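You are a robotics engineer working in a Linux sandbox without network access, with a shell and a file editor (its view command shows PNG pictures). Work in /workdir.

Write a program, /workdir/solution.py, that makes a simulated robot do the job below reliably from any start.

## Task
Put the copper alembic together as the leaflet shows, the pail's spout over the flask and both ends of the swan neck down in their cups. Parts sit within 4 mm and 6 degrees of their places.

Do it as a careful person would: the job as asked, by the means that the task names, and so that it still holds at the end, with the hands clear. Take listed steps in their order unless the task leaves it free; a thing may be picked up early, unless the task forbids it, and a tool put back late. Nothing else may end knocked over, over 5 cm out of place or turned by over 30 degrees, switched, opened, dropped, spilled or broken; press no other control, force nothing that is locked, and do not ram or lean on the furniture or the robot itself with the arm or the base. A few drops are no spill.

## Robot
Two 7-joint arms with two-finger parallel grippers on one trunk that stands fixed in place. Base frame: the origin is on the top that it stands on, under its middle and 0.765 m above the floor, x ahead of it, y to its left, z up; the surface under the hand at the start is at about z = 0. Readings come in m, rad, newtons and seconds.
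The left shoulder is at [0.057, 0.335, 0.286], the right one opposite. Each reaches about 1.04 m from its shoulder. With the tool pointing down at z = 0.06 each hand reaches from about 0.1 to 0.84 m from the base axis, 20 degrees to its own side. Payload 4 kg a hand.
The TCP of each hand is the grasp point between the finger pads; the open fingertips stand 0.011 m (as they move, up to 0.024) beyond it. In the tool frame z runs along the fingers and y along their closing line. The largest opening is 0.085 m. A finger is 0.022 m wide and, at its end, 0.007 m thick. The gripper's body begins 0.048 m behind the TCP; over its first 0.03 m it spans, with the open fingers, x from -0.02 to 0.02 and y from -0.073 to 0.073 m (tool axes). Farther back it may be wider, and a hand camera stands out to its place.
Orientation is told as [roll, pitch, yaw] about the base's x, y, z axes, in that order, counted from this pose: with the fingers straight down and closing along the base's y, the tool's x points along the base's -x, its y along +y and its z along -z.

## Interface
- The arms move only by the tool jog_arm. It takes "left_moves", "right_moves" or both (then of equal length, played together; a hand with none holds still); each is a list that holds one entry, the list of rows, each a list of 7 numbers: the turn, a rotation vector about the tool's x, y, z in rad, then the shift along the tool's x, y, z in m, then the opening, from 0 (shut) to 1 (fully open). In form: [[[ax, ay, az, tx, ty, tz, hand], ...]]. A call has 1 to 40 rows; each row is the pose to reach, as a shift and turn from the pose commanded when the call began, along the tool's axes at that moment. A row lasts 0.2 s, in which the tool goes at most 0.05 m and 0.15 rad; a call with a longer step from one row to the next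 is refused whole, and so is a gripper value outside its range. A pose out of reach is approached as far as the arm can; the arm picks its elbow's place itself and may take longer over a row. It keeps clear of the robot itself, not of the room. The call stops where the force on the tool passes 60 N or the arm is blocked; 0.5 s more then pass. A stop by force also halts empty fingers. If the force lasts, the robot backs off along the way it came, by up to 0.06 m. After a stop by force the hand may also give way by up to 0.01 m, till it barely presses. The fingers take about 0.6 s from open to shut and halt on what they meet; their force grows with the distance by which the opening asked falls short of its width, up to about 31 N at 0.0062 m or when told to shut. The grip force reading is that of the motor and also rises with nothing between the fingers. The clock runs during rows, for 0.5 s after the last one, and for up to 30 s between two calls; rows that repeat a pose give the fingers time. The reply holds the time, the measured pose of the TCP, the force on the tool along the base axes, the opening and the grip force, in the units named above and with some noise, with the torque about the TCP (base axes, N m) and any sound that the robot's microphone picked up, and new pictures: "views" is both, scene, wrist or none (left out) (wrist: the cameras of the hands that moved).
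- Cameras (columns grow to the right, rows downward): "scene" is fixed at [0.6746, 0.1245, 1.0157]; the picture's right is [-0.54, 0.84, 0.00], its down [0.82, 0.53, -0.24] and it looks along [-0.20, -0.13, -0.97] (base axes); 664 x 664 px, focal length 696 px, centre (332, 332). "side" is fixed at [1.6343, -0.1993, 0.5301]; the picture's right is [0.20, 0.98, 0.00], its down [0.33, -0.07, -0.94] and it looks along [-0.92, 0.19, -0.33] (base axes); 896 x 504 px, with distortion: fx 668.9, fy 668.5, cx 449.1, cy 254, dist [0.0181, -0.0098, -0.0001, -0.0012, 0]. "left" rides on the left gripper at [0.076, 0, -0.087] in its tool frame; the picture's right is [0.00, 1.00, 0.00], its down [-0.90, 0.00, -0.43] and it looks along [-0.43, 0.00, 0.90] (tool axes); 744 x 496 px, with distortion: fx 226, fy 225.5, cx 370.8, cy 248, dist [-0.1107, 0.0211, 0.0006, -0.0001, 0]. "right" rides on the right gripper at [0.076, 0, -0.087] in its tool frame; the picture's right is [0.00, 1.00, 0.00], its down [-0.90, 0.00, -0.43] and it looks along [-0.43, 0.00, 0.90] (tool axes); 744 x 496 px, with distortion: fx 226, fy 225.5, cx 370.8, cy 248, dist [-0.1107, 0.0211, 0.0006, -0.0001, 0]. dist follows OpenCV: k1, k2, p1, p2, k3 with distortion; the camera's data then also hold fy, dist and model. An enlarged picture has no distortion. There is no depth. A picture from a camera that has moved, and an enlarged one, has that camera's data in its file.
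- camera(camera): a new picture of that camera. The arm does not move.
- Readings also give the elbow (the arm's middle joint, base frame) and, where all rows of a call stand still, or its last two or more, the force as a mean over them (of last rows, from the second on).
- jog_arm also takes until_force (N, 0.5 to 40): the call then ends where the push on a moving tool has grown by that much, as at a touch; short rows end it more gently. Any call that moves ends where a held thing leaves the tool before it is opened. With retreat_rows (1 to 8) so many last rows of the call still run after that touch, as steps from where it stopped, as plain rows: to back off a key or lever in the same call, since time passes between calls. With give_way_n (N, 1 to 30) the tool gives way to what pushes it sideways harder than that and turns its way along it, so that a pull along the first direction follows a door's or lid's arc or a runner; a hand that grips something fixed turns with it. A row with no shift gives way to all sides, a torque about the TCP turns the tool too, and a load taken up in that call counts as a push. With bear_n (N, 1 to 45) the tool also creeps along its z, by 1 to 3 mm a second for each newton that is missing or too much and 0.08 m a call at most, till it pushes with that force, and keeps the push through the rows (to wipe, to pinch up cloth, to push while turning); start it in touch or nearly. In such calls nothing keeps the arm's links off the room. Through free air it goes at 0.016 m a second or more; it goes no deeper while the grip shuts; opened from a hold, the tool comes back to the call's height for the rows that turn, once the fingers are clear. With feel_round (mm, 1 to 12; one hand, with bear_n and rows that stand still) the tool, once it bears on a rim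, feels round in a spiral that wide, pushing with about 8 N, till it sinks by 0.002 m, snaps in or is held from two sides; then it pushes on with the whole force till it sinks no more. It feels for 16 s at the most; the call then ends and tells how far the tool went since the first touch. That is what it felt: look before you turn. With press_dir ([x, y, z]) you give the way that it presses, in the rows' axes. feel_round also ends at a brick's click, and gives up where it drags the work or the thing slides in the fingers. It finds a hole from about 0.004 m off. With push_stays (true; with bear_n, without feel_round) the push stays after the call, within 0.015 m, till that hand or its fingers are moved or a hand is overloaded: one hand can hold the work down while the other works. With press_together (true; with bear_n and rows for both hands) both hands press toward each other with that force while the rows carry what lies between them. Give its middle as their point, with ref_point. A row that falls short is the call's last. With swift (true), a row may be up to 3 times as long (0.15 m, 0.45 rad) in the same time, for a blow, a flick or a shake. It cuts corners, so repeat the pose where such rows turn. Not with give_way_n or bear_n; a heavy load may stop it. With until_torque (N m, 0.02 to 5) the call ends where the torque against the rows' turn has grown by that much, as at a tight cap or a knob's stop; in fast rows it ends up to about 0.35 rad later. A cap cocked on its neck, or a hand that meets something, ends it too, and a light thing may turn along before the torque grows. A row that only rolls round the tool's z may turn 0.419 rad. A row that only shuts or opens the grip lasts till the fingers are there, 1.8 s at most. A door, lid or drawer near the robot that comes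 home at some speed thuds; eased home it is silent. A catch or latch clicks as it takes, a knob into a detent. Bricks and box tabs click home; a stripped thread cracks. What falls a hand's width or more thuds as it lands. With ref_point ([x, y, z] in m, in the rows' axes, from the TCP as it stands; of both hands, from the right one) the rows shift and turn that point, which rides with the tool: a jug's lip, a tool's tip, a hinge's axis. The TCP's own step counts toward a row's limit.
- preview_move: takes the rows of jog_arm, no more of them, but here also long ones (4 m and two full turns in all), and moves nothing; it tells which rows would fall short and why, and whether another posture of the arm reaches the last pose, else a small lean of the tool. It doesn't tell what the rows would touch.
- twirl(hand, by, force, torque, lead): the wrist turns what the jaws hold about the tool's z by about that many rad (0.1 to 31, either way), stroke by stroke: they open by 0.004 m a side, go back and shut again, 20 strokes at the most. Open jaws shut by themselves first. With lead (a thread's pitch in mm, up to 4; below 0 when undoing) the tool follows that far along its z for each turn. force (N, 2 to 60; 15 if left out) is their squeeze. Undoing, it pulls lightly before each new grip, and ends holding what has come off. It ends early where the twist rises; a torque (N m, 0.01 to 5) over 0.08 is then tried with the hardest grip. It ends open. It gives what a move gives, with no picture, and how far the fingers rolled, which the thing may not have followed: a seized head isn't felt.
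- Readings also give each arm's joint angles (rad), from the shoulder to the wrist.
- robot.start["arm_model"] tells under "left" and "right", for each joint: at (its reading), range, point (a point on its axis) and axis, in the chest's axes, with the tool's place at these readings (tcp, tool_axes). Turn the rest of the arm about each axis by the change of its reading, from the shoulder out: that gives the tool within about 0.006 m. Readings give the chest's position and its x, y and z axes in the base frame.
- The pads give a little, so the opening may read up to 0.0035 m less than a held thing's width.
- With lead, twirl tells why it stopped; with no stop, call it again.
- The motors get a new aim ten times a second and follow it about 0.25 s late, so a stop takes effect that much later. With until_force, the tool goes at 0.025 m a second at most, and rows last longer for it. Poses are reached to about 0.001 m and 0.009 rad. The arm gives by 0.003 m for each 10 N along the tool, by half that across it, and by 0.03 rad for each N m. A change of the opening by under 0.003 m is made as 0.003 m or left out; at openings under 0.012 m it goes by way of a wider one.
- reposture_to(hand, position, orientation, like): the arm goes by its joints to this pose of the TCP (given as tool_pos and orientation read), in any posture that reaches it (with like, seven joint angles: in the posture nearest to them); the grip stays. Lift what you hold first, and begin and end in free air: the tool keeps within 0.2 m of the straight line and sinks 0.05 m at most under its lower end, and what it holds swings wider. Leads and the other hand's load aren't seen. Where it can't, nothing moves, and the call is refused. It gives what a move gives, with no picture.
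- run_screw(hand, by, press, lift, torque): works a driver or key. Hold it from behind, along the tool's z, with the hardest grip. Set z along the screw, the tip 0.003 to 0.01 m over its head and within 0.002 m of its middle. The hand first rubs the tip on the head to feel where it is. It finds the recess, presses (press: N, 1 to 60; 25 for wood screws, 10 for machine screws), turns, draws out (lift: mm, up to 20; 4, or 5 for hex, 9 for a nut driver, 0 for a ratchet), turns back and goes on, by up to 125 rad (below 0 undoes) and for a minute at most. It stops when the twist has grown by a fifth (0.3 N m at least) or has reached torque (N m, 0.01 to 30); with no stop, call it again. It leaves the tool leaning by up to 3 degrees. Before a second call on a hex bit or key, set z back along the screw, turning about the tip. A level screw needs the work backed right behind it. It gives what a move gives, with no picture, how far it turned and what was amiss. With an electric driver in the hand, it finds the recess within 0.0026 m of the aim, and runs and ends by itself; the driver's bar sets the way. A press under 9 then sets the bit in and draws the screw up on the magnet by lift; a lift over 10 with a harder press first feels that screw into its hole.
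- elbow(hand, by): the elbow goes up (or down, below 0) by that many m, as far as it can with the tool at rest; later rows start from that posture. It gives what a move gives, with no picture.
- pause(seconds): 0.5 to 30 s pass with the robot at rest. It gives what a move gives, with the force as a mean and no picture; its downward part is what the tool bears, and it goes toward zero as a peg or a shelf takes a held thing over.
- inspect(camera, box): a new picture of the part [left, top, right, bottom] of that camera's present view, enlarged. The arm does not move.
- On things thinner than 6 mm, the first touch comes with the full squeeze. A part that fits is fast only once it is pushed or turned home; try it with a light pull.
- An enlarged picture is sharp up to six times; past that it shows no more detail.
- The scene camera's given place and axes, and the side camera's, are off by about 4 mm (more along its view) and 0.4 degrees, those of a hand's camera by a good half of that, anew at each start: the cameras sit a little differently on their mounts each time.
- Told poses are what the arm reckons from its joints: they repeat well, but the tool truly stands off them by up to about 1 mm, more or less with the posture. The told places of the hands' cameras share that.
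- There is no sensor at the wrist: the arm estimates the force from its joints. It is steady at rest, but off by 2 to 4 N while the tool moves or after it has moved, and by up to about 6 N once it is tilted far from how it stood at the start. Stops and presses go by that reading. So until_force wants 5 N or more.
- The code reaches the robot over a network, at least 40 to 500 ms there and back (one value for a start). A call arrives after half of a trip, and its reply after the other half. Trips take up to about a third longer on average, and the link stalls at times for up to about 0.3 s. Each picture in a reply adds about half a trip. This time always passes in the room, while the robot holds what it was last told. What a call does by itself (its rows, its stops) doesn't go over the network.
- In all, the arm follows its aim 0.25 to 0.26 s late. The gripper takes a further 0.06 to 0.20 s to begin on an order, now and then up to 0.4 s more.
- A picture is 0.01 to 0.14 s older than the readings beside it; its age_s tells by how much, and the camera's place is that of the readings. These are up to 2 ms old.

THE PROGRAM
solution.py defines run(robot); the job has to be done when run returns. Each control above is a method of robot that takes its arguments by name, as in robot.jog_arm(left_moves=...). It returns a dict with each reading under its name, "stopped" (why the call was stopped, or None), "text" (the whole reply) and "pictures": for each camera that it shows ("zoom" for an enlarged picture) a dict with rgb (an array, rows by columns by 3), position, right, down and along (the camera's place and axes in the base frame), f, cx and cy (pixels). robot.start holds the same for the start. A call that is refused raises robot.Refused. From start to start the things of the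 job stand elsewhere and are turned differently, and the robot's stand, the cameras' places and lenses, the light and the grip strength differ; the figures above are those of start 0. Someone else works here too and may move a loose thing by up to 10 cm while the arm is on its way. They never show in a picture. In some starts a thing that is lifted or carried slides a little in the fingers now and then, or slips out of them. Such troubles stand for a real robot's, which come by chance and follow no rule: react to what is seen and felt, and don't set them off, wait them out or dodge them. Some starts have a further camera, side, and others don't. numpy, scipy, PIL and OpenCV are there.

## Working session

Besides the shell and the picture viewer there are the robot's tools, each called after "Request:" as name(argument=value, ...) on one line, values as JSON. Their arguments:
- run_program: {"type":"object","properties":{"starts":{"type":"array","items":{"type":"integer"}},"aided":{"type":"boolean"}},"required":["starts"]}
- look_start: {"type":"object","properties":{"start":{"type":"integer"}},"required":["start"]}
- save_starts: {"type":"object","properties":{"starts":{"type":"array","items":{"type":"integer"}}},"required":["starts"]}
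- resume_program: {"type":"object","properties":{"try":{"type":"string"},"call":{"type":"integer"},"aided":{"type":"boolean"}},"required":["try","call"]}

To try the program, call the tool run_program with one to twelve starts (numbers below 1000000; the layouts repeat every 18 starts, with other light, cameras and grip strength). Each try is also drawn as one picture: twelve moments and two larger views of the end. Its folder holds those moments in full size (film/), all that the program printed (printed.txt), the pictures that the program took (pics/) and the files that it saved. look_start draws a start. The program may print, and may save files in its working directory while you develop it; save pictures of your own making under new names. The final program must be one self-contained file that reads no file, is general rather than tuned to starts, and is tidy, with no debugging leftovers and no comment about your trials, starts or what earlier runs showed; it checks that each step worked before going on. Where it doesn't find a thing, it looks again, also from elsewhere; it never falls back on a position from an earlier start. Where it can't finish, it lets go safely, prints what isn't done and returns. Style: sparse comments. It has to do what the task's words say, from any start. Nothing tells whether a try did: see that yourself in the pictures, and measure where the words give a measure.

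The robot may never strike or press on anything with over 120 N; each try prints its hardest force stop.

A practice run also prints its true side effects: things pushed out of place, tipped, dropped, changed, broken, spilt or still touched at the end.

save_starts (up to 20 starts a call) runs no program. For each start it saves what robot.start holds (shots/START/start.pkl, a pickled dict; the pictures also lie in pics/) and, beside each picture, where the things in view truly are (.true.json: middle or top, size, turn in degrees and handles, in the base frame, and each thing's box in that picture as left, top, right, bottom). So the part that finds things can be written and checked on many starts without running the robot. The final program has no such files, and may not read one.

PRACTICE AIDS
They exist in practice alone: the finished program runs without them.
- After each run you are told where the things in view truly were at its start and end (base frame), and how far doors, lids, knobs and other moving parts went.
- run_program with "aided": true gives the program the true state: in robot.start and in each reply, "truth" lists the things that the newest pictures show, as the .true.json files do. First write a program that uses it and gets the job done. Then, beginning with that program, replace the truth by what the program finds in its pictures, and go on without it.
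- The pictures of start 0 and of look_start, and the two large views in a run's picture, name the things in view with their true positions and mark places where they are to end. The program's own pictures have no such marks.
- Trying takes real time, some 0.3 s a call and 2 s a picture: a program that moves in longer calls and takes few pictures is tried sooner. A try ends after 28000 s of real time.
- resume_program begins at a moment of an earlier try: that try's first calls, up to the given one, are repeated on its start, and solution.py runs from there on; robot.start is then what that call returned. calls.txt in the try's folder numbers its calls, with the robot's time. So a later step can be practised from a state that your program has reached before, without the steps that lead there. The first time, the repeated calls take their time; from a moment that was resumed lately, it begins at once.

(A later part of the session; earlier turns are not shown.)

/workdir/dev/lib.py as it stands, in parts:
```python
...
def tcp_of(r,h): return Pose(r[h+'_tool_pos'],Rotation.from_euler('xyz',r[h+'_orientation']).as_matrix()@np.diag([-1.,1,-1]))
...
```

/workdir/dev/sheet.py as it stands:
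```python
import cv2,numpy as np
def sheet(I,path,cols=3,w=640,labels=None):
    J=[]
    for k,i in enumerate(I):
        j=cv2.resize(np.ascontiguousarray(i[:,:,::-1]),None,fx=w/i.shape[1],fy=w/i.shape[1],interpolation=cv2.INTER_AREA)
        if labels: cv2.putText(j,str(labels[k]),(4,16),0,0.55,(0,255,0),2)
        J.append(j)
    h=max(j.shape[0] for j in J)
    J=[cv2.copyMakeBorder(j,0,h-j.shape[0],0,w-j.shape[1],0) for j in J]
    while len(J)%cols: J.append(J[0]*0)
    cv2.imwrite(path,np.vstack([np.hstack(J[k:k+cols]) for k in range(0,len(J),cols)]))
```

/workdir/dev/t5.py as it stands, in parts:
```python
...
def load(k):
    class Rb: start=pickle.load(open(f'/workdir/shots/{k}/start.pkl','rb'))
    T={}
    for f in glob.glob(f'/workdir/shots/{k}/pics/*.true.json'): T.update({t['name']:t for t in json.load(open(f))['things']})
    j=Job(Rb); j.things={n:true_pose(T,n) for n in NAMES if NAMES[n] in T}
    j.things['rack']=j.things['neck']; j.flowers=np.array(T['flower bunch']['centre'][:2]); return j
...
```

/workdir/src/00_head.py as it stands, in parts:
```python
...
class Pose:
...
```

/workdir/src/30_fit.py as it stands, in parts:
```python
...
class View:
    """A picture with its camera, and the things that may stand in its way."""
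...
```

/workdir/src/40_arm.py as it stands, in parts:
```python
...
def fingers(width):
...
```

```bash
cd /workdir; cat dev/aid.py dev/tail.py dev/lib.py build.sh
```

```text
def survey(self):
    arm=self.arms[0]; robot=arm.robot; TAG[0]='survey'
    self.things={}
    scene=View(robot.start['pictures']['scene'])
    for c in ((0.37,0.27,0),(0.72,-0.08,0)):
        u=scene.project(np.array(c)); robot.inspect(camera='scene',box=[int(x) for x in np.clip([u-170,u+170],0,664).ravel()])
    robot.camera(camera='scene')
    for p,h,c in (((0.33,0.3,0.36),-0.3,(0.37,0.27,0)),((0.46,0.1,0.36),-0.5,(0.5,0.05,0)),((0.6,0.04,0.34),-0.55,(0.72,-0.08,0))):
        arm.go(Pose(p,attitude(h,0.15))); arm.straighten()
        robot.camera(camera='left')
        arm.view(np.array(c)+0.23*np.array([bearing(a) for a in HEADINGS]))
    for n in NAMES: self.things[n]=true_pose(n)
    self.things['rack']=self.things['neck']
    self.flowers=np.array(TRUTH['flower bunch']['centre'][:2])
Job.survey=survey

def assemble(self):
    for arm in self.arms:
        arm.unwind(); arm.calibrate()
    self.survey()
    for name in PARTS:
        if PARTS[name].base not in self.done+['stand'] or name=='neck' and 'helmet' not in self.done: continue
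        for attempt in range(3):
            try:
                plan=self.take(name); self.put(name,plan); self.check_seated(name,plan.arm); self.done.append(name); break
            except Trouble as e:
                log('TROUBLE',e); TAG[0]='trouble '+name
                arm=max(self.arms,key=lambda a:apart(a.aim,a.rest)[0]); arm.robot.pause(seconds=1.5)
                log('   width',arm.width); arm.robot.camera(camera=arm.side)
                if 'no room' in str(e) or arm.opening==0 and abs(arm.width-PARTS[name].width*MM)<5*MM and 'stopped' not in str(e): break
                arm.grip(OPEN); arm.go(arm.aim.moved(0.06*UP)); arm.robot.camera(camera=arm.side); arm.robot.camera(camera='scene')
                log('   now',TRUTH[NAMES[name]])
                for n in PARTS:
                    if n not in self.done: self.things[n]=true_pose(n)
                if TRUTH[NAMES[name]]['tilt']>8: break
    for arm in self.arms: self.travel(arm,arm.rest,self.room())
Job.assemble=assemble


# ================= development only
import pickle, time as _time, traceback
np.set_printoptions(precision=1,suppress=True,linewidth=250)
NAMES=dict(burner='spirit burner',brazier='iron brazier ring',boiler='copper boiler',sieve='brass sieve',column='lavender column',helmet='onion helmet',flask='blue glass flask',pail='cooling pail',coil='cooling coil',neck='swan neck',stand='alembic stand',leaflet='alembic leaflet')
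LOG=open('log.txt','w'); TRUTH={}; RECS=[]; TAG=['']; NOW=[0.0]; CALLS=[0]; LAST={}
def log(*a): print(f'[{CALLS[0]} {NOW[0]:.0f}s]',*a,file=LOG,flush=True)
def true_pose(n):
    if NAMES.get(n) not in TRUTH: return None
    t=TRUTH[NAMES[n]]; c=np.array(t['centre']); c[2]=t['foot_top_z'][0]; a=np.radians(t['yaw'])
    if n=='pail': c-=0.016*bearing(a)
    return Pose(c,turn(UP*a))
class Spy:
    def __init__(s,robot): s.robot=robot; s.start=robot.start; s.Refused=robot.Refused; s.note(robot.start,'start',{})
    def note(s,r,name,kw):
        NOW[0]=r.get('time',NOW[0])
        if 'left_tool_pos' in r: LAST.update({k:v for k,v in r.items() if k not in('pictures','truth','arm_model')})
        for t in r.get('truth') or []:
            if t['name'] not in NAMES.values() and not t['name'].startswith('flower'): continue
            o=TRUTH.get(t['name'])
            if o and (np.abs(np.subtract(o['centre'],t['centre'])).max()>0.0025 or abs(o['tilt']-t['tilt'])>1) and NAMES.get(TAG[0].split(' ')[-1])!=t['name']: log('   MOVED',t['name'],o['centre'],o['yaw'],'->',t['centre'],t['yaw'],t['tilt'])
            TRUTH[t['name']]=t
        if r.get('stopped') or 'reach' in r['text'] or 'sound' in r['text'] or 'thud' in r['text']: log('   !!',name,r.get('stopped'),[l[:160] for l in r['text'].split('\n') if not l.startswith(('time','left_','right_','chest','stopped','left joints','right joints'))],'at',r.get('left_tool_pos') if 'left_moves' in kw else r.get('right_tool_pos'),'rows',len((kw.get('left_moves') or kw.get('right_moves') or [[]])[0]))
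        if name!='start':
            for c,p in (r.get('pictures') or {}).items():
                q=dict(p); q['rgb']=None; q['kind']=c
                RECS.append(dict(cam=kw.get('camera'),tag=TAG[0],call=CALLS[0],pic=q,r=dict(LAST),truth=dict(TRUTH),state=STATE()))
    def __getattr__(s,name):
        def call(**kw):
            CALLS[0]+=1
            t=_time.time()
            try: r=getattr(s.robot,name)(**kw); SPENT[name]=SPENT.get(name,0)+_time.time()-t
            except s.Refused as e: log('   REFUSED',name,str(e)[:200]); raise
            s.note(r,name,kw); return r
        return call
JOB=[None]; SPENT={}
def STATE():
    j=JOB[0]
    return j and dict(things={n:(p.p,p.R) for n,p in j.things.items()},lens={a.side:(a.lens.p,a.lens.R) for a in j.arms},flowers=j.flowers)
def hook(cls,name,after,tag=None):
    f=getattr(cls,name,None)
    if f is None: return
    def g(self,*a,**k):
        if tag: old=TAG[0]; TAG[0]=tag(self,*a)
        t=_time.process_time(); before=after(self,None,a,None) if getattr(after,'pre',0) else None
        try: r=f(self,*a,**k)
        finally:
            if tag: TAG[0]=old
        after(self,r,a,before if getattr(after,'pre',0) else _time.process_time()-t); return r
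    setattr(cls,name,g)
def vs(n,pose):
    t=true_pose(n)
    return '' if t is None else f'vs truth {(pose.p-t.p)*1e3} yaw {np.degrees(wrap(pose.yaw-t.yaw)):.0f}'
def fs(f): return f'm{f.match:.2f} s{f.seen:.2f}'
def d_plan(j,p,a,t):
    tool=j.things[a[0]]@p.held.inv(); put=spun(j.seat(a[0]),p.spin)@p.held.inv()
    log('PLAN',a[0],p.arm.side,np.round(tool.p*1e3),'head %.0f->%.0f tilt %.0f cost %.2f cpu %.1f'%(np.degrees(tool.yaw),np.degrees(put.yaw),np.degrees(np.arcsin(tool.R[2,0])),p.cost,t))
def d_hand(j,f,a,b):
    if f is None: return a[1].held
    g=PARTS[a[0]].grip*MM*UP; h=a[1].held
    log('  hand',fs(f),'shift',(h.out(g)-b.out(g))*1e3,'turn',np.degrees(turn_of(h.R@b.R.T)),'w %.1f'%(a[1].arm.width*1e3))
d_hand.pre=1
def d_sock(j,f,a,b):
    if f is None: return j.things[a[0]]
    log('  socket',a[0],fs(f),'shift',(f.pose.p-b.p)*1e3,vs(a[0],f.pose))
d_sock.pre=1
def d_seat(j,f,a,t): log('  seated',a[0],fs(f),'off',(f.pose.p-j.things[a[0]].p)*1e3,'lean %.1f'%np.degrees(f.pose.lean),vs(a[0],f.pose),TRUTH.get(NAMES[a[0]],{}).get('foot_top_z'))
def d_str(arm,r,a,b):
    if b is None: return arm.joints.copy()
    if np.abs(b-arm.joints).max()>0.05: log('  straighten',arm.side,np.round(b,2).tolist(),'->',np.round(arm.joints,2).tolist())
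d_str.pre=1
hook(Job,'plan',d_plan)
hook(Job,'locate',lambda j,f,a,t:log('  locate',a[0],fs(f),vs(a[0],f.pose)))
hook(Job,'in_hand',d_hand); hook(Job,'measure_socket',d_sock)
hook(Job,'check_seated',d_seat,lambda j,n,*a:'seated '+n)
hook(Job,'take',lambda *a:None,lambda j,n,*a:'take '+n); hook(Job,'put',lambda *a:None,lambda j,n,*a:'put '+n)
hook(Arm,'calibrate',lambda arm,f,a,t:log('calib',arm.side,fs(f),f.pose.p*1e3,turn_of(f.pose.R)*1e3),lambda arm:'calib')
hook(Arm,'straighten',d_str)
_go=Arm.go
def go(arm,*goals,**k):
    r=_go(arm,*goals,**k)
    if 'until_force' in k: log('  guarded',r,'err',(arm.pose.p-goals[-1].p)*1e3,'F',arm.force)
    return r
Arm.go=go
_run=run
def run(robot):
    init=Job.__init__
    def new(self,r): init(self,r); JOB[0]=self
    Job.__init__=new; t=_time.time()
    try: _run(Spy(robot))
    except Exception: log(traceback.format_exc()[-500:]); print('EXC',traceback.format_exc()[-200:])
    log('END real %.0f'%(_time.time()-t),JOB[0].done,{k:round(v) for k,v in SPENT.items()},'cpu %.0f'%_time.process_time())
    pickle.dump(RECS,open('recs.pkl','wb'))
import sys,glob,pickle,json; sys.path.insert(0,'/workdir/dev')
exec(''.join(open(f).read() for f in sorted(glob.glob('/workdir/src/*.py'))))
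from sheet import sheet
np.set_printoptions(precision=2,suppress=True,linewidth=200)
NAMES=dict(burner='spirit burner',brazier='iron brazier ring',boiler='copper boiler',sieve='brass sieve',column='lavender column',helmet='onion helmet',flask='blue glass flask',pail='cooling pail',coil='cooling coil',neck='swan neck',stand='alembic stand',leaflet='alembic leaflet')
def true_pose(T,n):
    t=T[NAMES[n]]; c=np.array(t['centre']); c[2]=t['foot_top_z'][0]; a=np.radians(t['yaw'])
    if n=='pail': c-=0.016*bearing(a)
    return Pose(c,turn(UP*a))
def tcp_of(r,h): return Pose(r[h+'_tool_pos'],Rotation.from_euler('xyz',r[h+'_orientation']).as_matrix()@np.diag([-1.,1,-1]))
def draw(view,pieces,pose,im=None,k=1,col=(0,255,0),sp=1.5):
    if im is None: im=cv2.resize(view.rgb,None,fx=k,fy=k,interpolation=cv2.INTER_CUBIC)
    P,N,_=outline(view,pieces,pose,sp*MM)
    for u in (view.project(pose.out(P))+0.5)*k-0.5: cv2.circle(im,tuple(np.round(u*8).astype(int)),6,col,-1,cv2.LINE_AA,3)
    return im
def crop(view,pieces,pose,im,k=1,m=15):
    P,N,_=outline(view,pieces,pose,2*MM); U=view.project(pose.out(P))*k
    if not len(U): return im
    c=(U.min(0)+U.max(0))/2; h=(U.max(0)-U.min(0)).max()/2+m
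    return cv2.getRectSubPix(im,(int(2*h),int(2*h)),tuple(c.astype(float)))
#!/bin/bash
cd /workdir; cat src/*.py > solution.py; for f in "$@"; do cat dev/$f.py >> solution.py; done; python -c "import ast;ast.parse(open('/workdir/solution.py').read())"
```

```bash
cd /workdir; sed -n 1,22p runs/010_start2/log.txt | cut -c1-260; echo ...; tail -28 runs/010_start2/log.txt | cut -c1-400; echo; grep -B12 -A12 TROUBLE runs/010_start6/log.txt | cut -c1-300
```

```text
[5 13s]   straighten left [-0.71, -0.32, -0.51, 1.87, -0.16, 1.56, 0.23] -> [0.07, -0.27, -0.01, 1.88, -0.0, 1.53, -0.08]
[6 13s] calib left m0.99 s1.00 [ 0.9 -1.3 -0.1] [-2.3 -0.2  1.6]
[11 27s]   straighten right [-0.71, -0.32, -0.51, 1.87, -0.16, 1.56, 0.23] -> [0.09, -0.27, 0.0, 1.88, 0.0, 1.53, -0.09]
[12 27s] calib right m1.00 s1.00 [-2.6 -0.5  2.2] [-0.2 -0.1 -0.5]
[24 38s] PLAN burner right [746. -56.  40.] head 30->25 tilt 10 cost 0.55 cpu 0.5
[27 52s]   locate burner m0.35 s1.00 vs truth [81.8 65.1 -0. ] yaw 1
[27 52s] TROUBLE the burner is not where it was
[28 55s]    width 0.0853
[33 59s]    now {'name': 'spirit burner', 'centre': [0.68, -0.121, 0.028], 'size': [0.04, 0.04, 0.039], 'yaw': -176.0, 'tilt': 0, 'foot_top_z': [0.008, 0.047]}
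[33 59s] PLAN burner right [ 680. -121.   40.] head 15->26 tilt 0 cost 0.08 cpu 0.2
[35 62s]   locate burner m0.90 s1.00 vs truth [ 0.6 -0.6  0. ] yaw -0
[37 67s]   guarded True err [ 0.9 -2.1  0.5] F [-2.1  1.   1.5]
[38 67s]   locate burner m0.95 s1.00 vs truth [ 0.6 -0.5  0. ] yaw -0
[42 75s]   hand m0.87 s1.00 shift [-0.  -0.  -0.5] turn [-0.1  0.1 -0. ] w 39.6
[42 75s]   socket stand m0.69 s1.00 shift [-0.6  0.1  0. ] vs truth [-0.6  0.1  0. ] yaw 0
[45 79s]   hand m0.94 s1.00 shift [ 0.2 -0.  -0.2] turn [-0.   0.1 -0. ] w 39.6
[47 82s]   guarded True err [ 1.  -0.7  2.2] F [-2.1  2.9  3.6]
[51 87s]   seated burner m0.89 s1.00 off [ 1.6 -0.6  1.2] lean 0.8 vs truth [ 1.1 -0.6  1.2] yaw 0 [0.018, 0.057]
[51 87s] PLAN brazier left [706.  54.  55.] head -30->-46 tilt 10 cost 0.07 cpu 0.1
[54 100s]   locate brazier m0.68 s1.00 vs truth [-0.4 -0.7 -0. ] yaw 0
[56 105s]   guarded True err [0.7 1.1 0.7] F [ 0.8 -1.4  1. ]
[57 105s]   locate brazier m0.70 s1.00 vs truth [-0.1 -0.7 -0. ] yaw 0
...
[132 243s]   hand m0.79 s0.90 shift [-0.3 -0.  -0.1] turn [ 0.3  0.2 -0. ] w 19.4
[132 243s]   socket column m0.83 s1.00 shift [ 1.  -1.2 -0. ] vs truth [ 0.7 -0.8  0. ] yaw -0
[135 246s]   hand m0.83 s0.90 shift [ 0.1  0.  -0.1] turn [ 0.2 -0.  -0. ] w 19.4
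[137 250s]   guarded True err [ 0.4 -1.4  1.5] F [-2.8  3.2  3. ]
[141 255s]   seated helmet m0.86 s0.98 off [-0.3 -0.6 -0.2] lean 0.2 vs truth [-0.6 -0.4 -0.2] yaw 0 [0.195, 0.263]
[141 255s] PLAN flask left [358. 221.  45.] head -90->-49 tilt 10 cost 0.12 cpu 0.4
[144 266s]   locate flask m0.86 s1.00 vs truth [ 0.9 -0.2  0. ] yaw -0
[146 272s]   guarded True err [0.2 0.9 0.3] F [ 1.1 -1.7  2.5]
[147 272s]   locate flask m0.78 s1.00 vs truth [0.5 0.5 0. ] yaw -0
[150 281s]   straighten left [0.99, 0.47, 0.34, 2.18, -0.49, 0.38, 0.6] -> [0.73, 0.46, 0.0, 2.17, -0.07, 0.34, 0.18]
[151 281s]   hand m0.85 s1.00 shift [ 0.5  0.1 -0.4] turn [0.2 0.3 0. ] w 36.0
[151 281s]   socket stand m0.84 s1.00 shift [ 1.3  0.4 -0. ] vs truth [0.2 0.  0. ] yaw -0
[154 286s]   hand m0.56 s1.00 shift [ 0.1  0.  -0.1] turn [0. 0. 0.] w 36.0
[156 289s]   guarded True err [-0.2 -0.7  2.2] F [ 0.2 -0.8  3.2]
[160 294s]   seated flask m0.95 s0.84 off [ 0.3 -1.2  0.6] lean 0.3 vs truth [ 0.3 -1.1  0.6] yaw 0 [0.018, 0.074]
[160 294s] PLAN pail left [467. 248.  82.] head -0->-12 tilt 0 cost -0.08 cpu 0.2
[162 298s]   locate pail m0.84 s1.00 vs truth [ 0.3 -0.2  0. ] yaw -0
[164 303s]   guarded True err [-0.4 -0.  -0.2] F [ 1.2 -0.4 -0.4]
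[165 303s]   locate pail m0.79 s1.00 vs truth [-0.  -0.2  0. ] yaw -0
[168 310s]   hand m0.86 s0.94 shift [ 0.2  0.1 -0.3] turn [-0.   0.1  0. ] w 56.9
[168 310s]   socket stand m0.82 s1.00 shift [ 0.3 -0.3  0. ] vs truth [ 0.4 -0.3  0. ] yaw -0
[171 313s]   hand m0.71 s0.95 shift [ 1.2 -0.1 -0.6] turn [-0.1  0.2  0. ] w 56.9
[173 317s]    !! jog_arm stopped in row 5 (left hand): the force on the tool changed by as much as was asked; the commanded pose now lies on the row's line, as far along as the tool got [] at [0.4084, -0.0115, 0.1681] rows 5
[173 317s]   guarded False err [ 0.4 -0.6  4.9] F [ 0.9 -0.4  1.6]
[174 318s] TROUBLE the pail does not go in
[175 321s]    width 0.0569
[178 329s]   straighten left [0.69, -0.32, 0.38, 1.89, 0.12, 1.54, -0.33] -> [0.09, -0.27, 0.0, 1.88, -0.0, 1.53, -0.09]
[178 329s] END real 597 ['burner', 'brazier', 'boiler', 'sieve', 'column', 'helmet', 'flask'] {'jog_arm': 462, 'reposture_to': 18, 'inspect': 86, 'camera': 16, 'pause': 6} cpu 10

[135 226s]   locate flask m0.75 s1.00 vs truth [1.1 0.2 0. ] yaw 0
[137 232s]   guarded True err [0.6 0.  0.1] F [0.3 0.4 1. ]
[138 232s]   locate flask m0.63 s1.00 vs truth [ 0.3 -0.   0. ] yaw -0
[141 238s]   hand m0.82 s1.00 shift [ 0.9  0.1 -0.7] turn [0.4 0.2 0.1] w 36.0
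[141 238s]   socket stand m0.91 s1.00 shift [ 0.7 -0.6  0. ] vs truth [ 1.  -0.4  0. ] yaw -0
[144 243s]   hand m0.54 s1.00 shift [ 0.2  0.  -0.2] turn [0. 0. 0.] w 36.0
[146 245s]   guarded True err [ 1.3 -0.6  2.6] F [-1.1 -0.9  4.7]
[150 251s]   seated flask m0.93 s0.84 off [ 1.7 -0.3  1.4] lean 0.3 vs truth [ 1.5 -0.5  1.4] yaw -0 [0.018, 0.074]
[150 251s] PLAN pail left [421. 270.  82.] head -60->-1 tilt 0 cost -0.01 cpu 0.2
[152 255s]   locate pail m0.60 s1.00 vs truth [ 1.2 -0.   0. ] yaw -1
[154 260s]   guarded True err [ 0.4 -0.2 -0.8] F [ 0.7 -0.7  0.3]
[155 260s]   locate pail m0.40 s1.00 vs truth [ 0.9 -0.1  0. ] yaw -1
[155 260s] TROUBLE the pail is not where it was
[156 262s]    width 0.0713
[161 265s]    now {'name': 'cooling pail', 'centre': [0.425, 0.286, 0.046], 'size': [0.09, 0.058, 0.075], 'yaw': 76.0, 'tilt': 0, 'foot_top_z': [0.008, 0.083]}
[161 265s] PLAN pail left [421. 270.  82.] head -60->-1 tilt 0 cost -0.01 cpu 0.2
[163 267s]   locate pail m0.72 s1.00 vs truth [ 1.1 -0.2  0. ] yaw -1
[165 271s]   guarded True err [ 0.  -0.2  0.3] F [ 0.3 -1.4 -0.4]
[166 271s]   locate pail m0.41 s1.00 vs truth [ 0.7 -0.2  0. ] yaw -1
[169 278s]   hand m0.85 s0.96 shift [ 0.5  0.  -1. ] turn [0.2 0.1 0. ] w 58.1
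[169 278s]   socket stand m0.84 s1.00 shift [-0.2 -0.3  0. ] vs truth [ 0.7 -0.7  0. ] yaw -0
[172 281s]   hand m0.91 s0.96 shift [ 0.1 -0.  -0.1] turn [ 0.1  0.1 -0. ] w 58.1
[174 284s]    !! jog_arm stopped in row 5 (left hand): the force on the tool changed by as much as was asked; the commanded pose now lies on the row's line, as far along as the tool got [] at [0.445, -0.0448, 0.1657] rows 5
[174 284s]   guarded False err [ 0.5 -0.3  2.4] F [0.5 1.3 1.3]
[178 289s]   seated pail m0.84 s0.94 off [0.8 0.2 1.5] lean 0.2 vs truth [ 0.7 -0.5  1.5] yaw -2 [0.092, 0.167]
```

```bash
cd /workdir; for s in 0 1 2 3 5 6; do echo == $s; grep -E 'hand m' runs/010_start$s/log.txt | cut -d']' -f2- | sed 's/  */ /g' | cut -c1-100; done; ls runs/010_start0 runs/010_start0/pics | head -40
```

```text
== 0
 hand m0.85 s1.00 shift [ 0.4 0. -0.4] turn [0. 0. 0.] w 39.6
 hand m0.95 s1.00 shift [ 0.1 -0. -0.1] turn [ 0. -0. 0.] w 39.6
 hand m0.77 s1.00 shift [-0.6 0. -0.1] turn [-0.1 -0. -0.1] w 76.0
 hand m0.79 s1.00 shift [-0. -0. 0.] turn [-0. -0. 0.1] w 76.0
 hand m0.90 s0.94 shift [ 0.2 -0. -0.2] turn [0.1 0. 0. ] w 56.4
 hand m0.95 s0.93 shift [ 0.1 0. -0.1] turn [0. 0.1 0. ] w 56.4
 hand m0.76 s0.84 shift [ 0.2 0.1 -0.6] turn [-0. 0.1 0. ] w 12.0
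 hand m0.88 s0.84 shift [ 0.1 0. -0.3] turn [ 0. 0.1 -0. ] w 12.0
 hand m0.78 s0.96 shift [ 0. -0.1 -0.3] turn [-0.1 0.2 0. ] w 56.0
 hand m0.91 s0.96 shift [ 0.1 0. -0.1] turn [-0. -0. 0.] w 56.0
 hand m0.72 s0.88 shift [ 0. -0.1 0.1] turn [ 0.1 -0.1 -0. ] w 19.2
 hand m0.73 s0.90 shift [ 0. 0. -0.] turn [0. 0. 0.] w 19.2
 hand m0.75 s0.96 shift [ 0.3 0. -0.2] turn [-0. 0.3 -0. ] w 34.8
 hand m0.52 s0.96 shift [ 0.2 0. -0.2] turn [-0. 0. -0.] w 34.8
 hand m0.83 s0.96 shift [-0. 0. -0.2] turn [0.1 0.2 0. ] w 57.6
 hand m0.90 s0.95 shift [ 0.1 0. -0.1] turn [-0. 0. 0.] w 57.6
 hand m0.80 s0.96 shift [ 0.3 -0. -0.3] turn [ 0.1 0.1 -0. ] w 20.0
 hand m0.84 s0.96 shift [-0. 0. 0.] turn [ 0.1 0. -0. ] w 20.0
 hand m0.69 s1.00 shift [-0.2 0. -0.3] turn [0. 0.3 0.1] w 10.4
 hand m0.68 s1.00 shift [ 0. 0. -0.5] turn [0. 0.3 0. ] w 10.4
== 1
 hand m0.77 s1.00 shift [-0.2 0.1 0.3] turn [0. 0.1 0. ] w 39.5
 hand m0.94 s1.00 shift [ 0.1 0. -0.1] turn [0. 0.1 0. ] w 39.5
 hand m0.65 s1.00 shift [-0. 0. 0.6] turn [-0.2 0.2 -0.2] w 76.0
 hand m0.66 s1.00 shift [ 0.2 -0. -0.1] turn [-0. 0.1 -0. ] w 76.0
 hand m0.86 s0.93 shift [-0.3 0.1 0.4] turn [0.1 0.1 0. ] w 56.5
 hand m0.95 s0.93 shift [ 0.1 -0. -0.2] turn [0. 0.1 0. ] w 56.5
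 hand m0.81 s0.83 shift [ 0. -0. -0.1] turn [-0. 0.1 0. ] w 11.5
 hand m0.87 s0.83 shift [ 0.2 -0. -0.2] turn [-0. 0.2 0. ] w 11.5
 hand m0.71 s0.98 shift [-0.5 -0.1 0.4] turn [ 0.1 0.5 -0. ] w 56.8
 hand m0.92 s0.98 shift [ 0.1 0.1 -0.2] turn [ 0. 0. -0.] w 56.8
 hand m0.71 s0.90 shift [-0.7 0. 0.7] turn [ 0.2 0.4 -0. ] w 19.5
 hand m0.79 s0.90 shift [ 0. 0. -0.1] turn [ 0.1 0.1 -0. ] w 19.5
 hand m0.84 s1.00 shift [ 0.9 -0. -0.6] turn [-0. 0.4 -0. ] w 36.0
 hand m0.56 s1.00 shift [ 0.1 0. -0.1] turn [-0. -0. -0.] w 36.0
 hand m0.84 s0.95 shift [ 0.4 -0. -0.4] turn [-0. 0.2 0.1] w 57.5
 hand m0.91 s0.95 shift [ 0.1 0. -0.1] turn [-0. 0. 0.] w 57.5
 hand m0.69 s0.95 shift [ 0.5 -0. -1.2] turn [ 0.2 -0.1 -0. ] w 20.0
 hand m0.83 s0.95 shift [-0.3 -0. 0.4] turn [ 0.1 0.3 -0. ] w 20.0
 hand m0.65 s1.00 shift [ 0.2 -0. -0.2] turn [ 0.1 0.1 -0.1] w 10.5
 hand m0.75 s1.00 shift [ 0.2 -0. -0.4] turn [ 0.2 0.2 -0. ] w 10.5
== 2
 hand m0.87 s1.00 shift [-0. -0. -0.5] turn [-0.1 0.1 -0. ] w 39.6
 hand m0.94 s1.00 shift [ 0.2 -0. -0.2] turn [-0. 0.1 -0. ] w 39.6
 hand m0.78 s0.99 shift [-0.1 0.1 -0. ] turn [ 0.1 -0.2 0.1] w 75.2
 hand m0.81 s0.99 shift [-0. -0. -0.1] turn [0. 0. 0.] w 75.2
 hand m0.88 s0.94 shift [-0. 0. 0.9] turn [-0.2 0.2 -0. ] w 56.2
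 hand m0.95 s0.94 shift [ 0.1 -0. -0.1] turn [-0.1 0.1 -0. ] w 56.2
 hand m0.75 s0.84 shift [ 0.9 -0. -0.4] turn [ 0. 0.4 -0. ] w 11.9
 hand m0.83 s0.84 shift [ 0.1 -0. -0.2] turn [-0. 0. 0.] w 11.9
 hand m0.83 s0.97 shift [ 0.4 -0. -0.4] turn [-0. 0.2 0. ] w 56.2
 hand m0.94 s0.96 shift [ 0.1 -0. -0.1] turn [ 0. 0. -0.] w 56.2
 hand m0.79 s0.90 shift [-0.3 -0. -0.1] turn [ 0.3 0.2 -0. ] w 19.4
 hand m0.83 s0.90 shift [ 0.1 0. -0.1] turn [ 0.2 -0. -0. ] w 19.4
 hand m0.85 s1.00 shift [ 0.5 0.1 -0.4] turn [0.2 0.3 0. ] w 36.0
 hand m0.56 s1.00 shift [ 0.1 0. -0.1] turn [0. 0. 0.] w 36.0
 hand m0.86 s0.94 shift [ 0.2 0.1 -0.3] turn [-0. 0.1 0. ] w 56.9
 hand m0.71 s0.95 shift [ 1.2 -0.1 -0.6] turn [-0.1 0.2 0. ] w 56.9
== 3
 hand m0.86 s1.00 shift [ 1.6 -0.1 -0.2] turn [-0. -0. -0.] w 39.7
 hand m0.94 s1.00 shift [-0. -0. 0.] turn [0. 0.1 0. ] w 39.7
 hand m0.82 s1.00 shift [ 0.6 0. -0.3] turn [-0. 0.3 -0.1] w 76.0
 hand m0.78 s1.00 shift [ 0. -0.1 -0. ] turn [-0. 0. -0.1] w 76.0
 hand m0.87 s0.94 shift [-0.1 0. 0.1] turn [-0. -0.1 -0. ] w 56.5
 hand m0.94 s0.93 shift [ 0.1 0. -0.2] turn [-0.1 0.2 -0. ] w 56.5
 hand m0.82 s0.84 shift [-0.3 0. -0.2] turn [-0. -0.1 -0. ] w 12.0
 hand m0.84 s0.84 shift [ 0.2 0. -0.4] turn [-0. 0.2 -0. ] w 12.0
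 hand m0.82 s0.97 shift [ 0.3 -0. -0.2] turn [ 0. 0.2 -0. ] w 56.5
 hand m0.92 s0.97 shift [ 0.1 0. -0.2] turn [ 0.1 0. -0. ] w 56.5
 hand m0.75 s0.89 shift [-0.3 -0. 0.2] turn [ 0.1 -0.1 0. ] w 19.1
 hand m0.78 s0.89 shift [ 0.2 0. -0.1] turn [0. 0.1 0. ] w 19.1
 hand m0.82 s1.00 shift [ 0.5 0. -0.5] turn [0. 0.4 0. ] w 35.7
 hand m0.54 s1.00 shift [ 0.1 0. -0.1] turn [-0. 0. -0.] w 35.7
 hand m0.87 s0.91 shift [ 0.3 0. -0.5] turn [-0.1 0.4 0. ] w 57.5
 hand m0.90 s0.91 shift [ 0.1 -0. -0.1] turn [ 0. 0. -0.] w 57.5
 hand m0.75 s0.96 shift [ 0.1 0.1 -0.3] turn [-0.1 0.3 0. ] w 19.5
 hand m0.84 s0.96 shift [ 0.2 0. -0.2] turn [ 0. -0. -0.] w 19.5
 hand m0.63 s1.00 shift [ 0.2 0.1 -0.4] turn [-0.1 0.3 0.1] w 10.5
 hand m0.72 s1.00 shift [-0.5 0. -0.6] turn [ 0.1 0.3 -0.2] w 10.5
== 5
 hand m0.80 s1.00 shift [-0.1 -0.1 0.1] turn [ 0. 0. -0.] w 39.5
 hand m0.92 s1.00 shift [ 0.2 -0. -0.2] turn [-0. 0.1 0. ] w 39.5
 hand m0.66 s1.00 shift [ 0.4 -0.1 0.3] turn [ 0.1 -0.2 -0.1] w 75.2
 hand m0.78 s1.00 shift [-0.1 0. 0. ] turn [ 0.1 -0. -0.1] w 75.2
 hand m0.95 s0.93 shift [ 0.1 0. -0.1] turn [ 0. -0.2 0. ] w 56.4
 hand m0.98 s0.93 shift [-0. -0. -0.] turn [ 0. -0.1 0. ] w 56.4
 hand m0.76 s0.84 shift [ 0.2 -0.1 -0.3] turn [ 0. -0.2 0. ] w 12.0
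 hand m0.86 s0.84 shift [-0. -0. -0.3] turn [0.1 0.4 0. ] w 12.0
 hand m0.85 s0.96 shift [ 0.2 0. -0.2] turn [ 0. -0.2 0. ] w 56.4
 hand m0.88 s0.96 shift [ 0. -0. -0.] turn [0. 0.1 0. ] w 56.4
 hand m0.85 s0.90 shift [ 0.1 0. -0. ] turn [-0. -0.2 -0. ] w 19.6
 hand m0.86 s0.90 shift [-0.1 -0. 0.1] turn [0. 0.1 0. ] w 19.6
 hand m0.75 s0.96 shift [ 0.6 -0.1 -0.2] turn [ 0. 0.5 -0. ] w 34.8
 hand m0.43 s0.97 shift [ 0.1 -0. -0.1] turn [-0. -0. 0.] w 34.8
 hand m0.86 s0.91 shift [-0. -0. 0.2] turn [0. 0.2 0. ] w 57.6
 hand m0.90 s0.91 shift [ 0.1 -0. -0.1] turn [ 0.1 0. -0. ] w 57.6
 hand m0.75 s0.96 shift [ 0.3 -0.1 -0.3] turn [ 0.1 -0.1 -0. ] w 19.9
 hand m0.82 s0.96 shift [ 0. -0. -0.1] turn [-0. 0. -0.] w 19.9
 hand m0.60 s1.00 shift [-0.7 -0.2 -0. ] turn [0.1 0.1 0. ] w 10.4
 hand m0.73 s1.00 shift [-0.3 -0.1 -0.4] turn [0.1 0.4 0.1] w 10.4
== 6
 hand m0.86 s1.00 shift [ 1.2 0.1 -1.3] turn [ 0. 0.2 -0. ] w 39.6
 hand m0.92 s1.00 shift [ 0.3 0. -0.4] turn [ 0.1 -0. -0. ] w 39.6
 hand m0.67 s1.00 shift [ 0.5 -0. -0. ] turn [-0.1 -0.4 0.1] w 76.1
 hand m0.70 s1.00 shift [-0. -0. -0.1] turn [-0. 0. 0.] w 76.1
 hand m0.89 s0.94 shift [ 0.2 -0. -0.3] turn [ 0. -0.4 0. ] w 56.4
 hand m0.97 s0.94 shift [ 0.1 0. -0.2] turn [0. 0.1 0. ] w 56.4
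 hand m0.85 s0.82 shift [ 0.2 -0. -0.6] turn [ 0. -0.4 0. ] w 11.5
 hand m0.85 s0.82 shift [ 0.2 0. -0.3] turn [ 0. -0.1 0. ] w 11.5
 hand m0.79 s0.97 shift [ 0.3 0. -0.3] turn [ 0.1 -0. 0. ] w 56.4
 hand m0.91 s0.97 shift [ 0.1 -0. -0.1] turn [-0. -0.2 -0. ] w 56.4
 hand m0.87 s0.90 shift [ 0. -0. 0.1] turn [-0.1 -0.9 -0. ] w 19.9
 hand m0.91 s0.90 shift [ 0.1 -0. -0. ] turn [-0. -0.1 -0. ] w 19.9
 hand m0.82 s1.00 shift [ 0.9 0.1 -0.7] turn [0.4 0.2 0.1] w 36.0
 hand m0.54 s1.00 shift [ 0.2 0. -0.2] turn [0. 0. 0.] w 36.0
 hand m0.85 s0.96 shift [ 0.5 0. -1. ] turn [0.2 0.1 0. ] w 58.1
 hand m0.91 s0.96 shift [ 0.1 -0. -0.1] turn [ 0.1 0.1 -0. ] w 58.1
 hand m0.77 s0.96 shift [-0.6 0. 0.4] turn [-0.1 0.3 0. ] w 19.9
 hand m0.84 s0.97 shift [ 0.7 -0. -0.7] turn [ 0.2 -0.1 -0. ] w 19.9
 hand m0.59 s1.00 shift [ 0.1 0.1 -0.4] turn [-0.1 0.3 0.3] w 10.3
 hand m0.74 s1.00 shift [-0.6 0. -0.8] turn [0. 0.6 0. ] w 10.3
runs/010_start0:
calls.txt
film
film.png
log.txt
pics
printed.txt
recs.pkl
solution.py

runs/010_start0/pics:
000_left.json
000_left.png
000_right.json
000_right.png
000_scene.json
000_scene.png
000_side.json
000_side.png
009_zoom.json
009_zoom.png
016_zoom.json
016_zoom.png
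017_zoom.json
017_zoom.png
018_zoom.json
018_zoom.png
019_scene.json
019_scene.png
021_left.json
021_left.png
022_zoom.json
022_zoom.png
025_left.json
025_left.png
026_zoom.json
026_zoom.png
028_left.json
028_left.png
029_zoom.json
```

```bash
cd /workdir; head -12 runs/010_start2/calls.txt | cut -c1-200; tail -14 runs/010_start2/calls.txt | cut -c1-200; ls runs/010_start2/pics/*.png | tail -8; cat runs/010_start2/printed.txt | tail -20 | cut -c1-300; cat dev/sheet.py dev/t5.py
```

```text
1 1.9 s jog_arm
2 5.0 s jog_arm
3 8.8 s jog_arm
4 10.1 s jog_arm
5 13.2 s reposture_to
6 13.4 s inspect
7 15.3 s jog_arm
8 18.7 s jog_arm
9 22.5 s jog_arm
10 23.9 s jog_arm
11 26.8 s reposture_to
12 27.1 s inspect
165 303.5 s inspect
166 305.4 s jog_arm
167 310.0 s jog_arm
168 310.2 s inspect
169 312.2 s jog_arm
170 313.4 s jog_arm
171 313.6 s inspect
172 314.9 s jog_arm
173 317.0 s jog_arm
174 318.5 s jog_arm
175 320.8 s pause
176 321.0 s camera
177 326.1 s jog_arm
178 328.7 s reposture_to
runs/010_start2/pics/184_zoom.png
runs/010_start2/pics/187_zoom.png
runs/010_start2/pics/194_zoom.png
runs/010_start2/pics/196_zoom.png
runs/010_start2/pics/199_zoom.png
runs/010_start2/pics/203_zoom.png
runs/010_start2/pics/206_zoom.png
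runs/010_start2/pics/211_left.png
import cv2,numpy as np
def sheet(I,path,cols=3,w=640,labels=None):
    J=[]
    for k,i in enumerate(I):
        j=cv2.resize(np.ascontiguousarray(i[:,:,::-1]),None,fx=w/i.shape[1],fy=w/i.shape[1],interpolation=cv2.INTER_AREA)
        if labels: cv2.putText(j,str(labels[k]),(4,16),0,0.55,(0,255,0),2)
        J.append(j)
    h=max(j.shape[0] for j in J)
    J=[cv2.copyMakeBorder(j,0,h-j.shape[0],0,w-j.shape[1],0) for j in J]
    while len(J)%cols: J.append(J[0]*0)
    cv2.imwrite(path,np.vstack([np.hstack(J[k:k+cols]) for k in range(0,len(J),cols)]))
from lib import *
def load(k):
    class Rb: start=pickle.load(open(f'/workdir/shots/{k}/start.pkl','rb'))
    T={}
    for f in glob.glob(f'/workdir/shots/{k}/pics/*.true.json'): T.update({t['name']:t for t in json.load(open(f))['things']})
    j=Job(Rb); j.things={n:true_pose(T,n) for n in NAMES if NAMES[n] in T}
    j.things['rack']=j.things['neck']; j.flowers=np.array(T['flower bunch']['centre'][:2]); return j
if __name__=='__main__':
  for k in (1,4,14):
    j=load(k); print(k,{n:np.round(p.p[:2]*1e3).tolist() for n,p in j.things.items() if n in('burner','brazier','boiler','sieve','column','helmet')})
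    part=PARTS['burner']; room=j.room('burner'); body=hand_points(0.052); res=[]
    for arm in j.arms:
        for h in HEADINGS:
            for t in np.radians(range(0,56,5)):
                tool=grasp(part,j.things['burner'],attitude(h,t))
                if arm.posture(tool) is None: continue
                c=room.clearance(tool.out(body)); r=c/(4*MM+0.1*np.linalg.norm(body,axis=1)); i=r.argmin()
                res.append((round(r[i],2),arm.side,round(np.degrees(h)),round(np.degrees(t)),np.round(body[i]*1e3).tolist(),arm.posture(tool.moved(0.1*UP)) is not None))
    for r in sorted(res,key=lambda r:-r[0])[:6]: print('   ',r)
```

```bash
cd /workdir; cat >> dev/lib.py <<'E'
def recs(run):
    R=pickle.load(open(f'/workdir/runs/{run}/recs.pkl','rb'))
    F=[f for f in sorted(glob.glob(f'/workdir/runs/{run}/pics/*.png'),key=lambda f:int(f.split('/')[-1].split('_')[0])) if not f.split('/')[-1].startswith('000')]
    assert len(F)==len(R),(len(F),len(R))
    for r,f in zip(R,F): r['file']=f
    return R
def pic_of(r):
    p=dict(r['pic']); p['rgb']=cv2.imread(r['file'])[:,:,::-1].copy(); return p
def view_of(r,screens=()):
    p=pic_of(r)
    if r['cam'] in('left','right'):
        t=tcp_of(r['r'],r['cam']); return View(p,t@Pose(*r['state']['lens'][r['cam']]),[(fingers(r['r'][r['cam']+'_gripper_width']),t),*screens])
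    return View(p,None,screens)
E
cat > dev/v1.py <<'E'
from lib import *
R=recs('010_start2')
I=[pic_of(r)['rgb'] for r in R[-3:]]
for r in R[-4:]: print(r['call'],r['tag'],r['truth']['cooling pail'],r['r']['left_tool_pos'])
sheet(I,'/workdir/view/a.png',cols=3,w=600)
E
python dev/v1.py
```

```text
165 take pail {'name': 'cooling pail', 'centre': [0.454, 0.257, 0.046], 'size': [0.09, 0.058, 0.075], 'yaw': 147.0, 'tilt': 0, 'foot_top_z': [0.008, 0.083]} [0.4673, 0.2481, 0.0813]
168 put pail {'name': 'cooling pail', 'centre': [0.346, 0.03, 0.16], 'size': [0.09, 0.058, 0.075], 'yaw': 135.0, 'tilt': 0, 'foot_top_z': [0.122, 0.197]} [0.3578, 0.0188, 0.1962]
171 put pail {'name': 'cooling pail', 'centre': [0.398, 0.0, 0.139], 'size': [0.09, 0.058, 0.075], 'yaw': 135.0, 'tilt': 1, 'foot_top_z': [0.1, 0.177]} [0.4094, -0.0116, 0.1774]
176 trouble pail {'name': 'cooling pail', 'centre': [0.396, 0.001, 0.156], 'size': [0.09, 0.058, 0.075], 'yaw': 135.0, 'tilt': 0, 'foot_top_z': [0.119, 0.194]} [0.4079, -0.0107, 0.1949]
```

View /workdir/view/a.png

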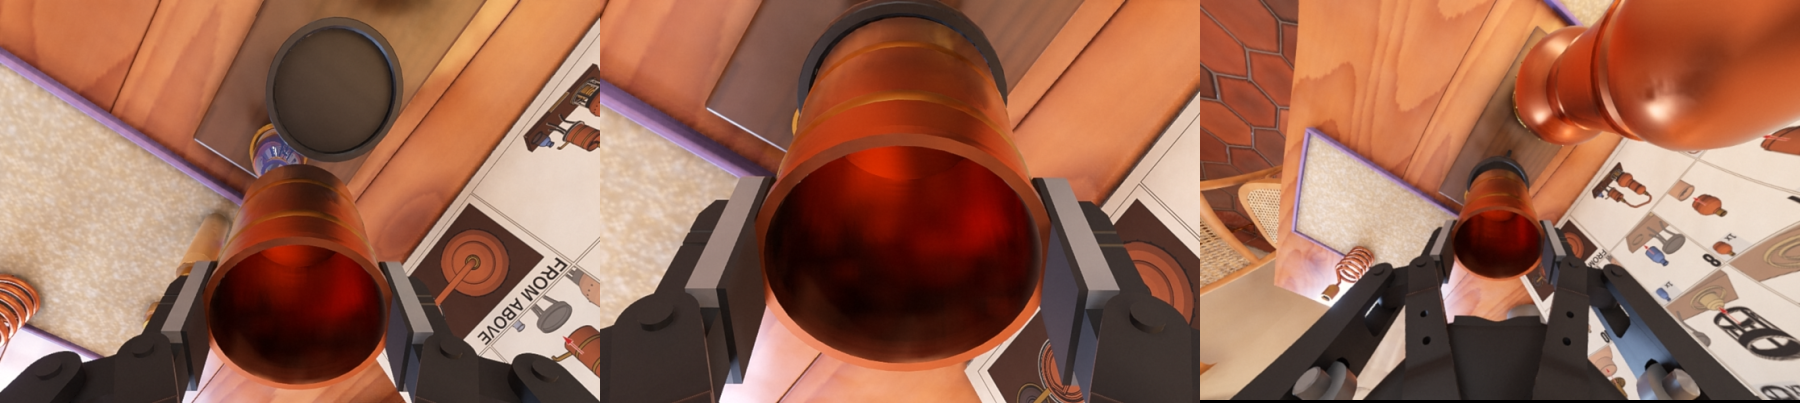

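```bash
cd /workdir; cat > dev/v2.py <<'E'
from lib import *
R=[r for r in recs(sys.argv[1]) if r['tag']=='survey']
for r in R: print(r['cam'],r['pic']['kind'],pic_of(r)['rgb'].shape,round(r['pic']['f']))
sheet([pic_of(r)['rgb'] for r in R],'/workdir/view/a.png',cols=3,w=640)
E
python dev/v2.py 010_start2
```

```text
scene zoom (664, 664, 3) 1248
scene zoom (664, 664, 3) 1248
scene scene (664, 664, 3) 639
left left (496, 744, 3) 226
left zoom (500, 744, 3) 409
left left (496, 744, 3) 226
left zoom (500, 744, 3) 401
left left (496, 744, 3) 226
left zoom (500, 744, 3) 383
```

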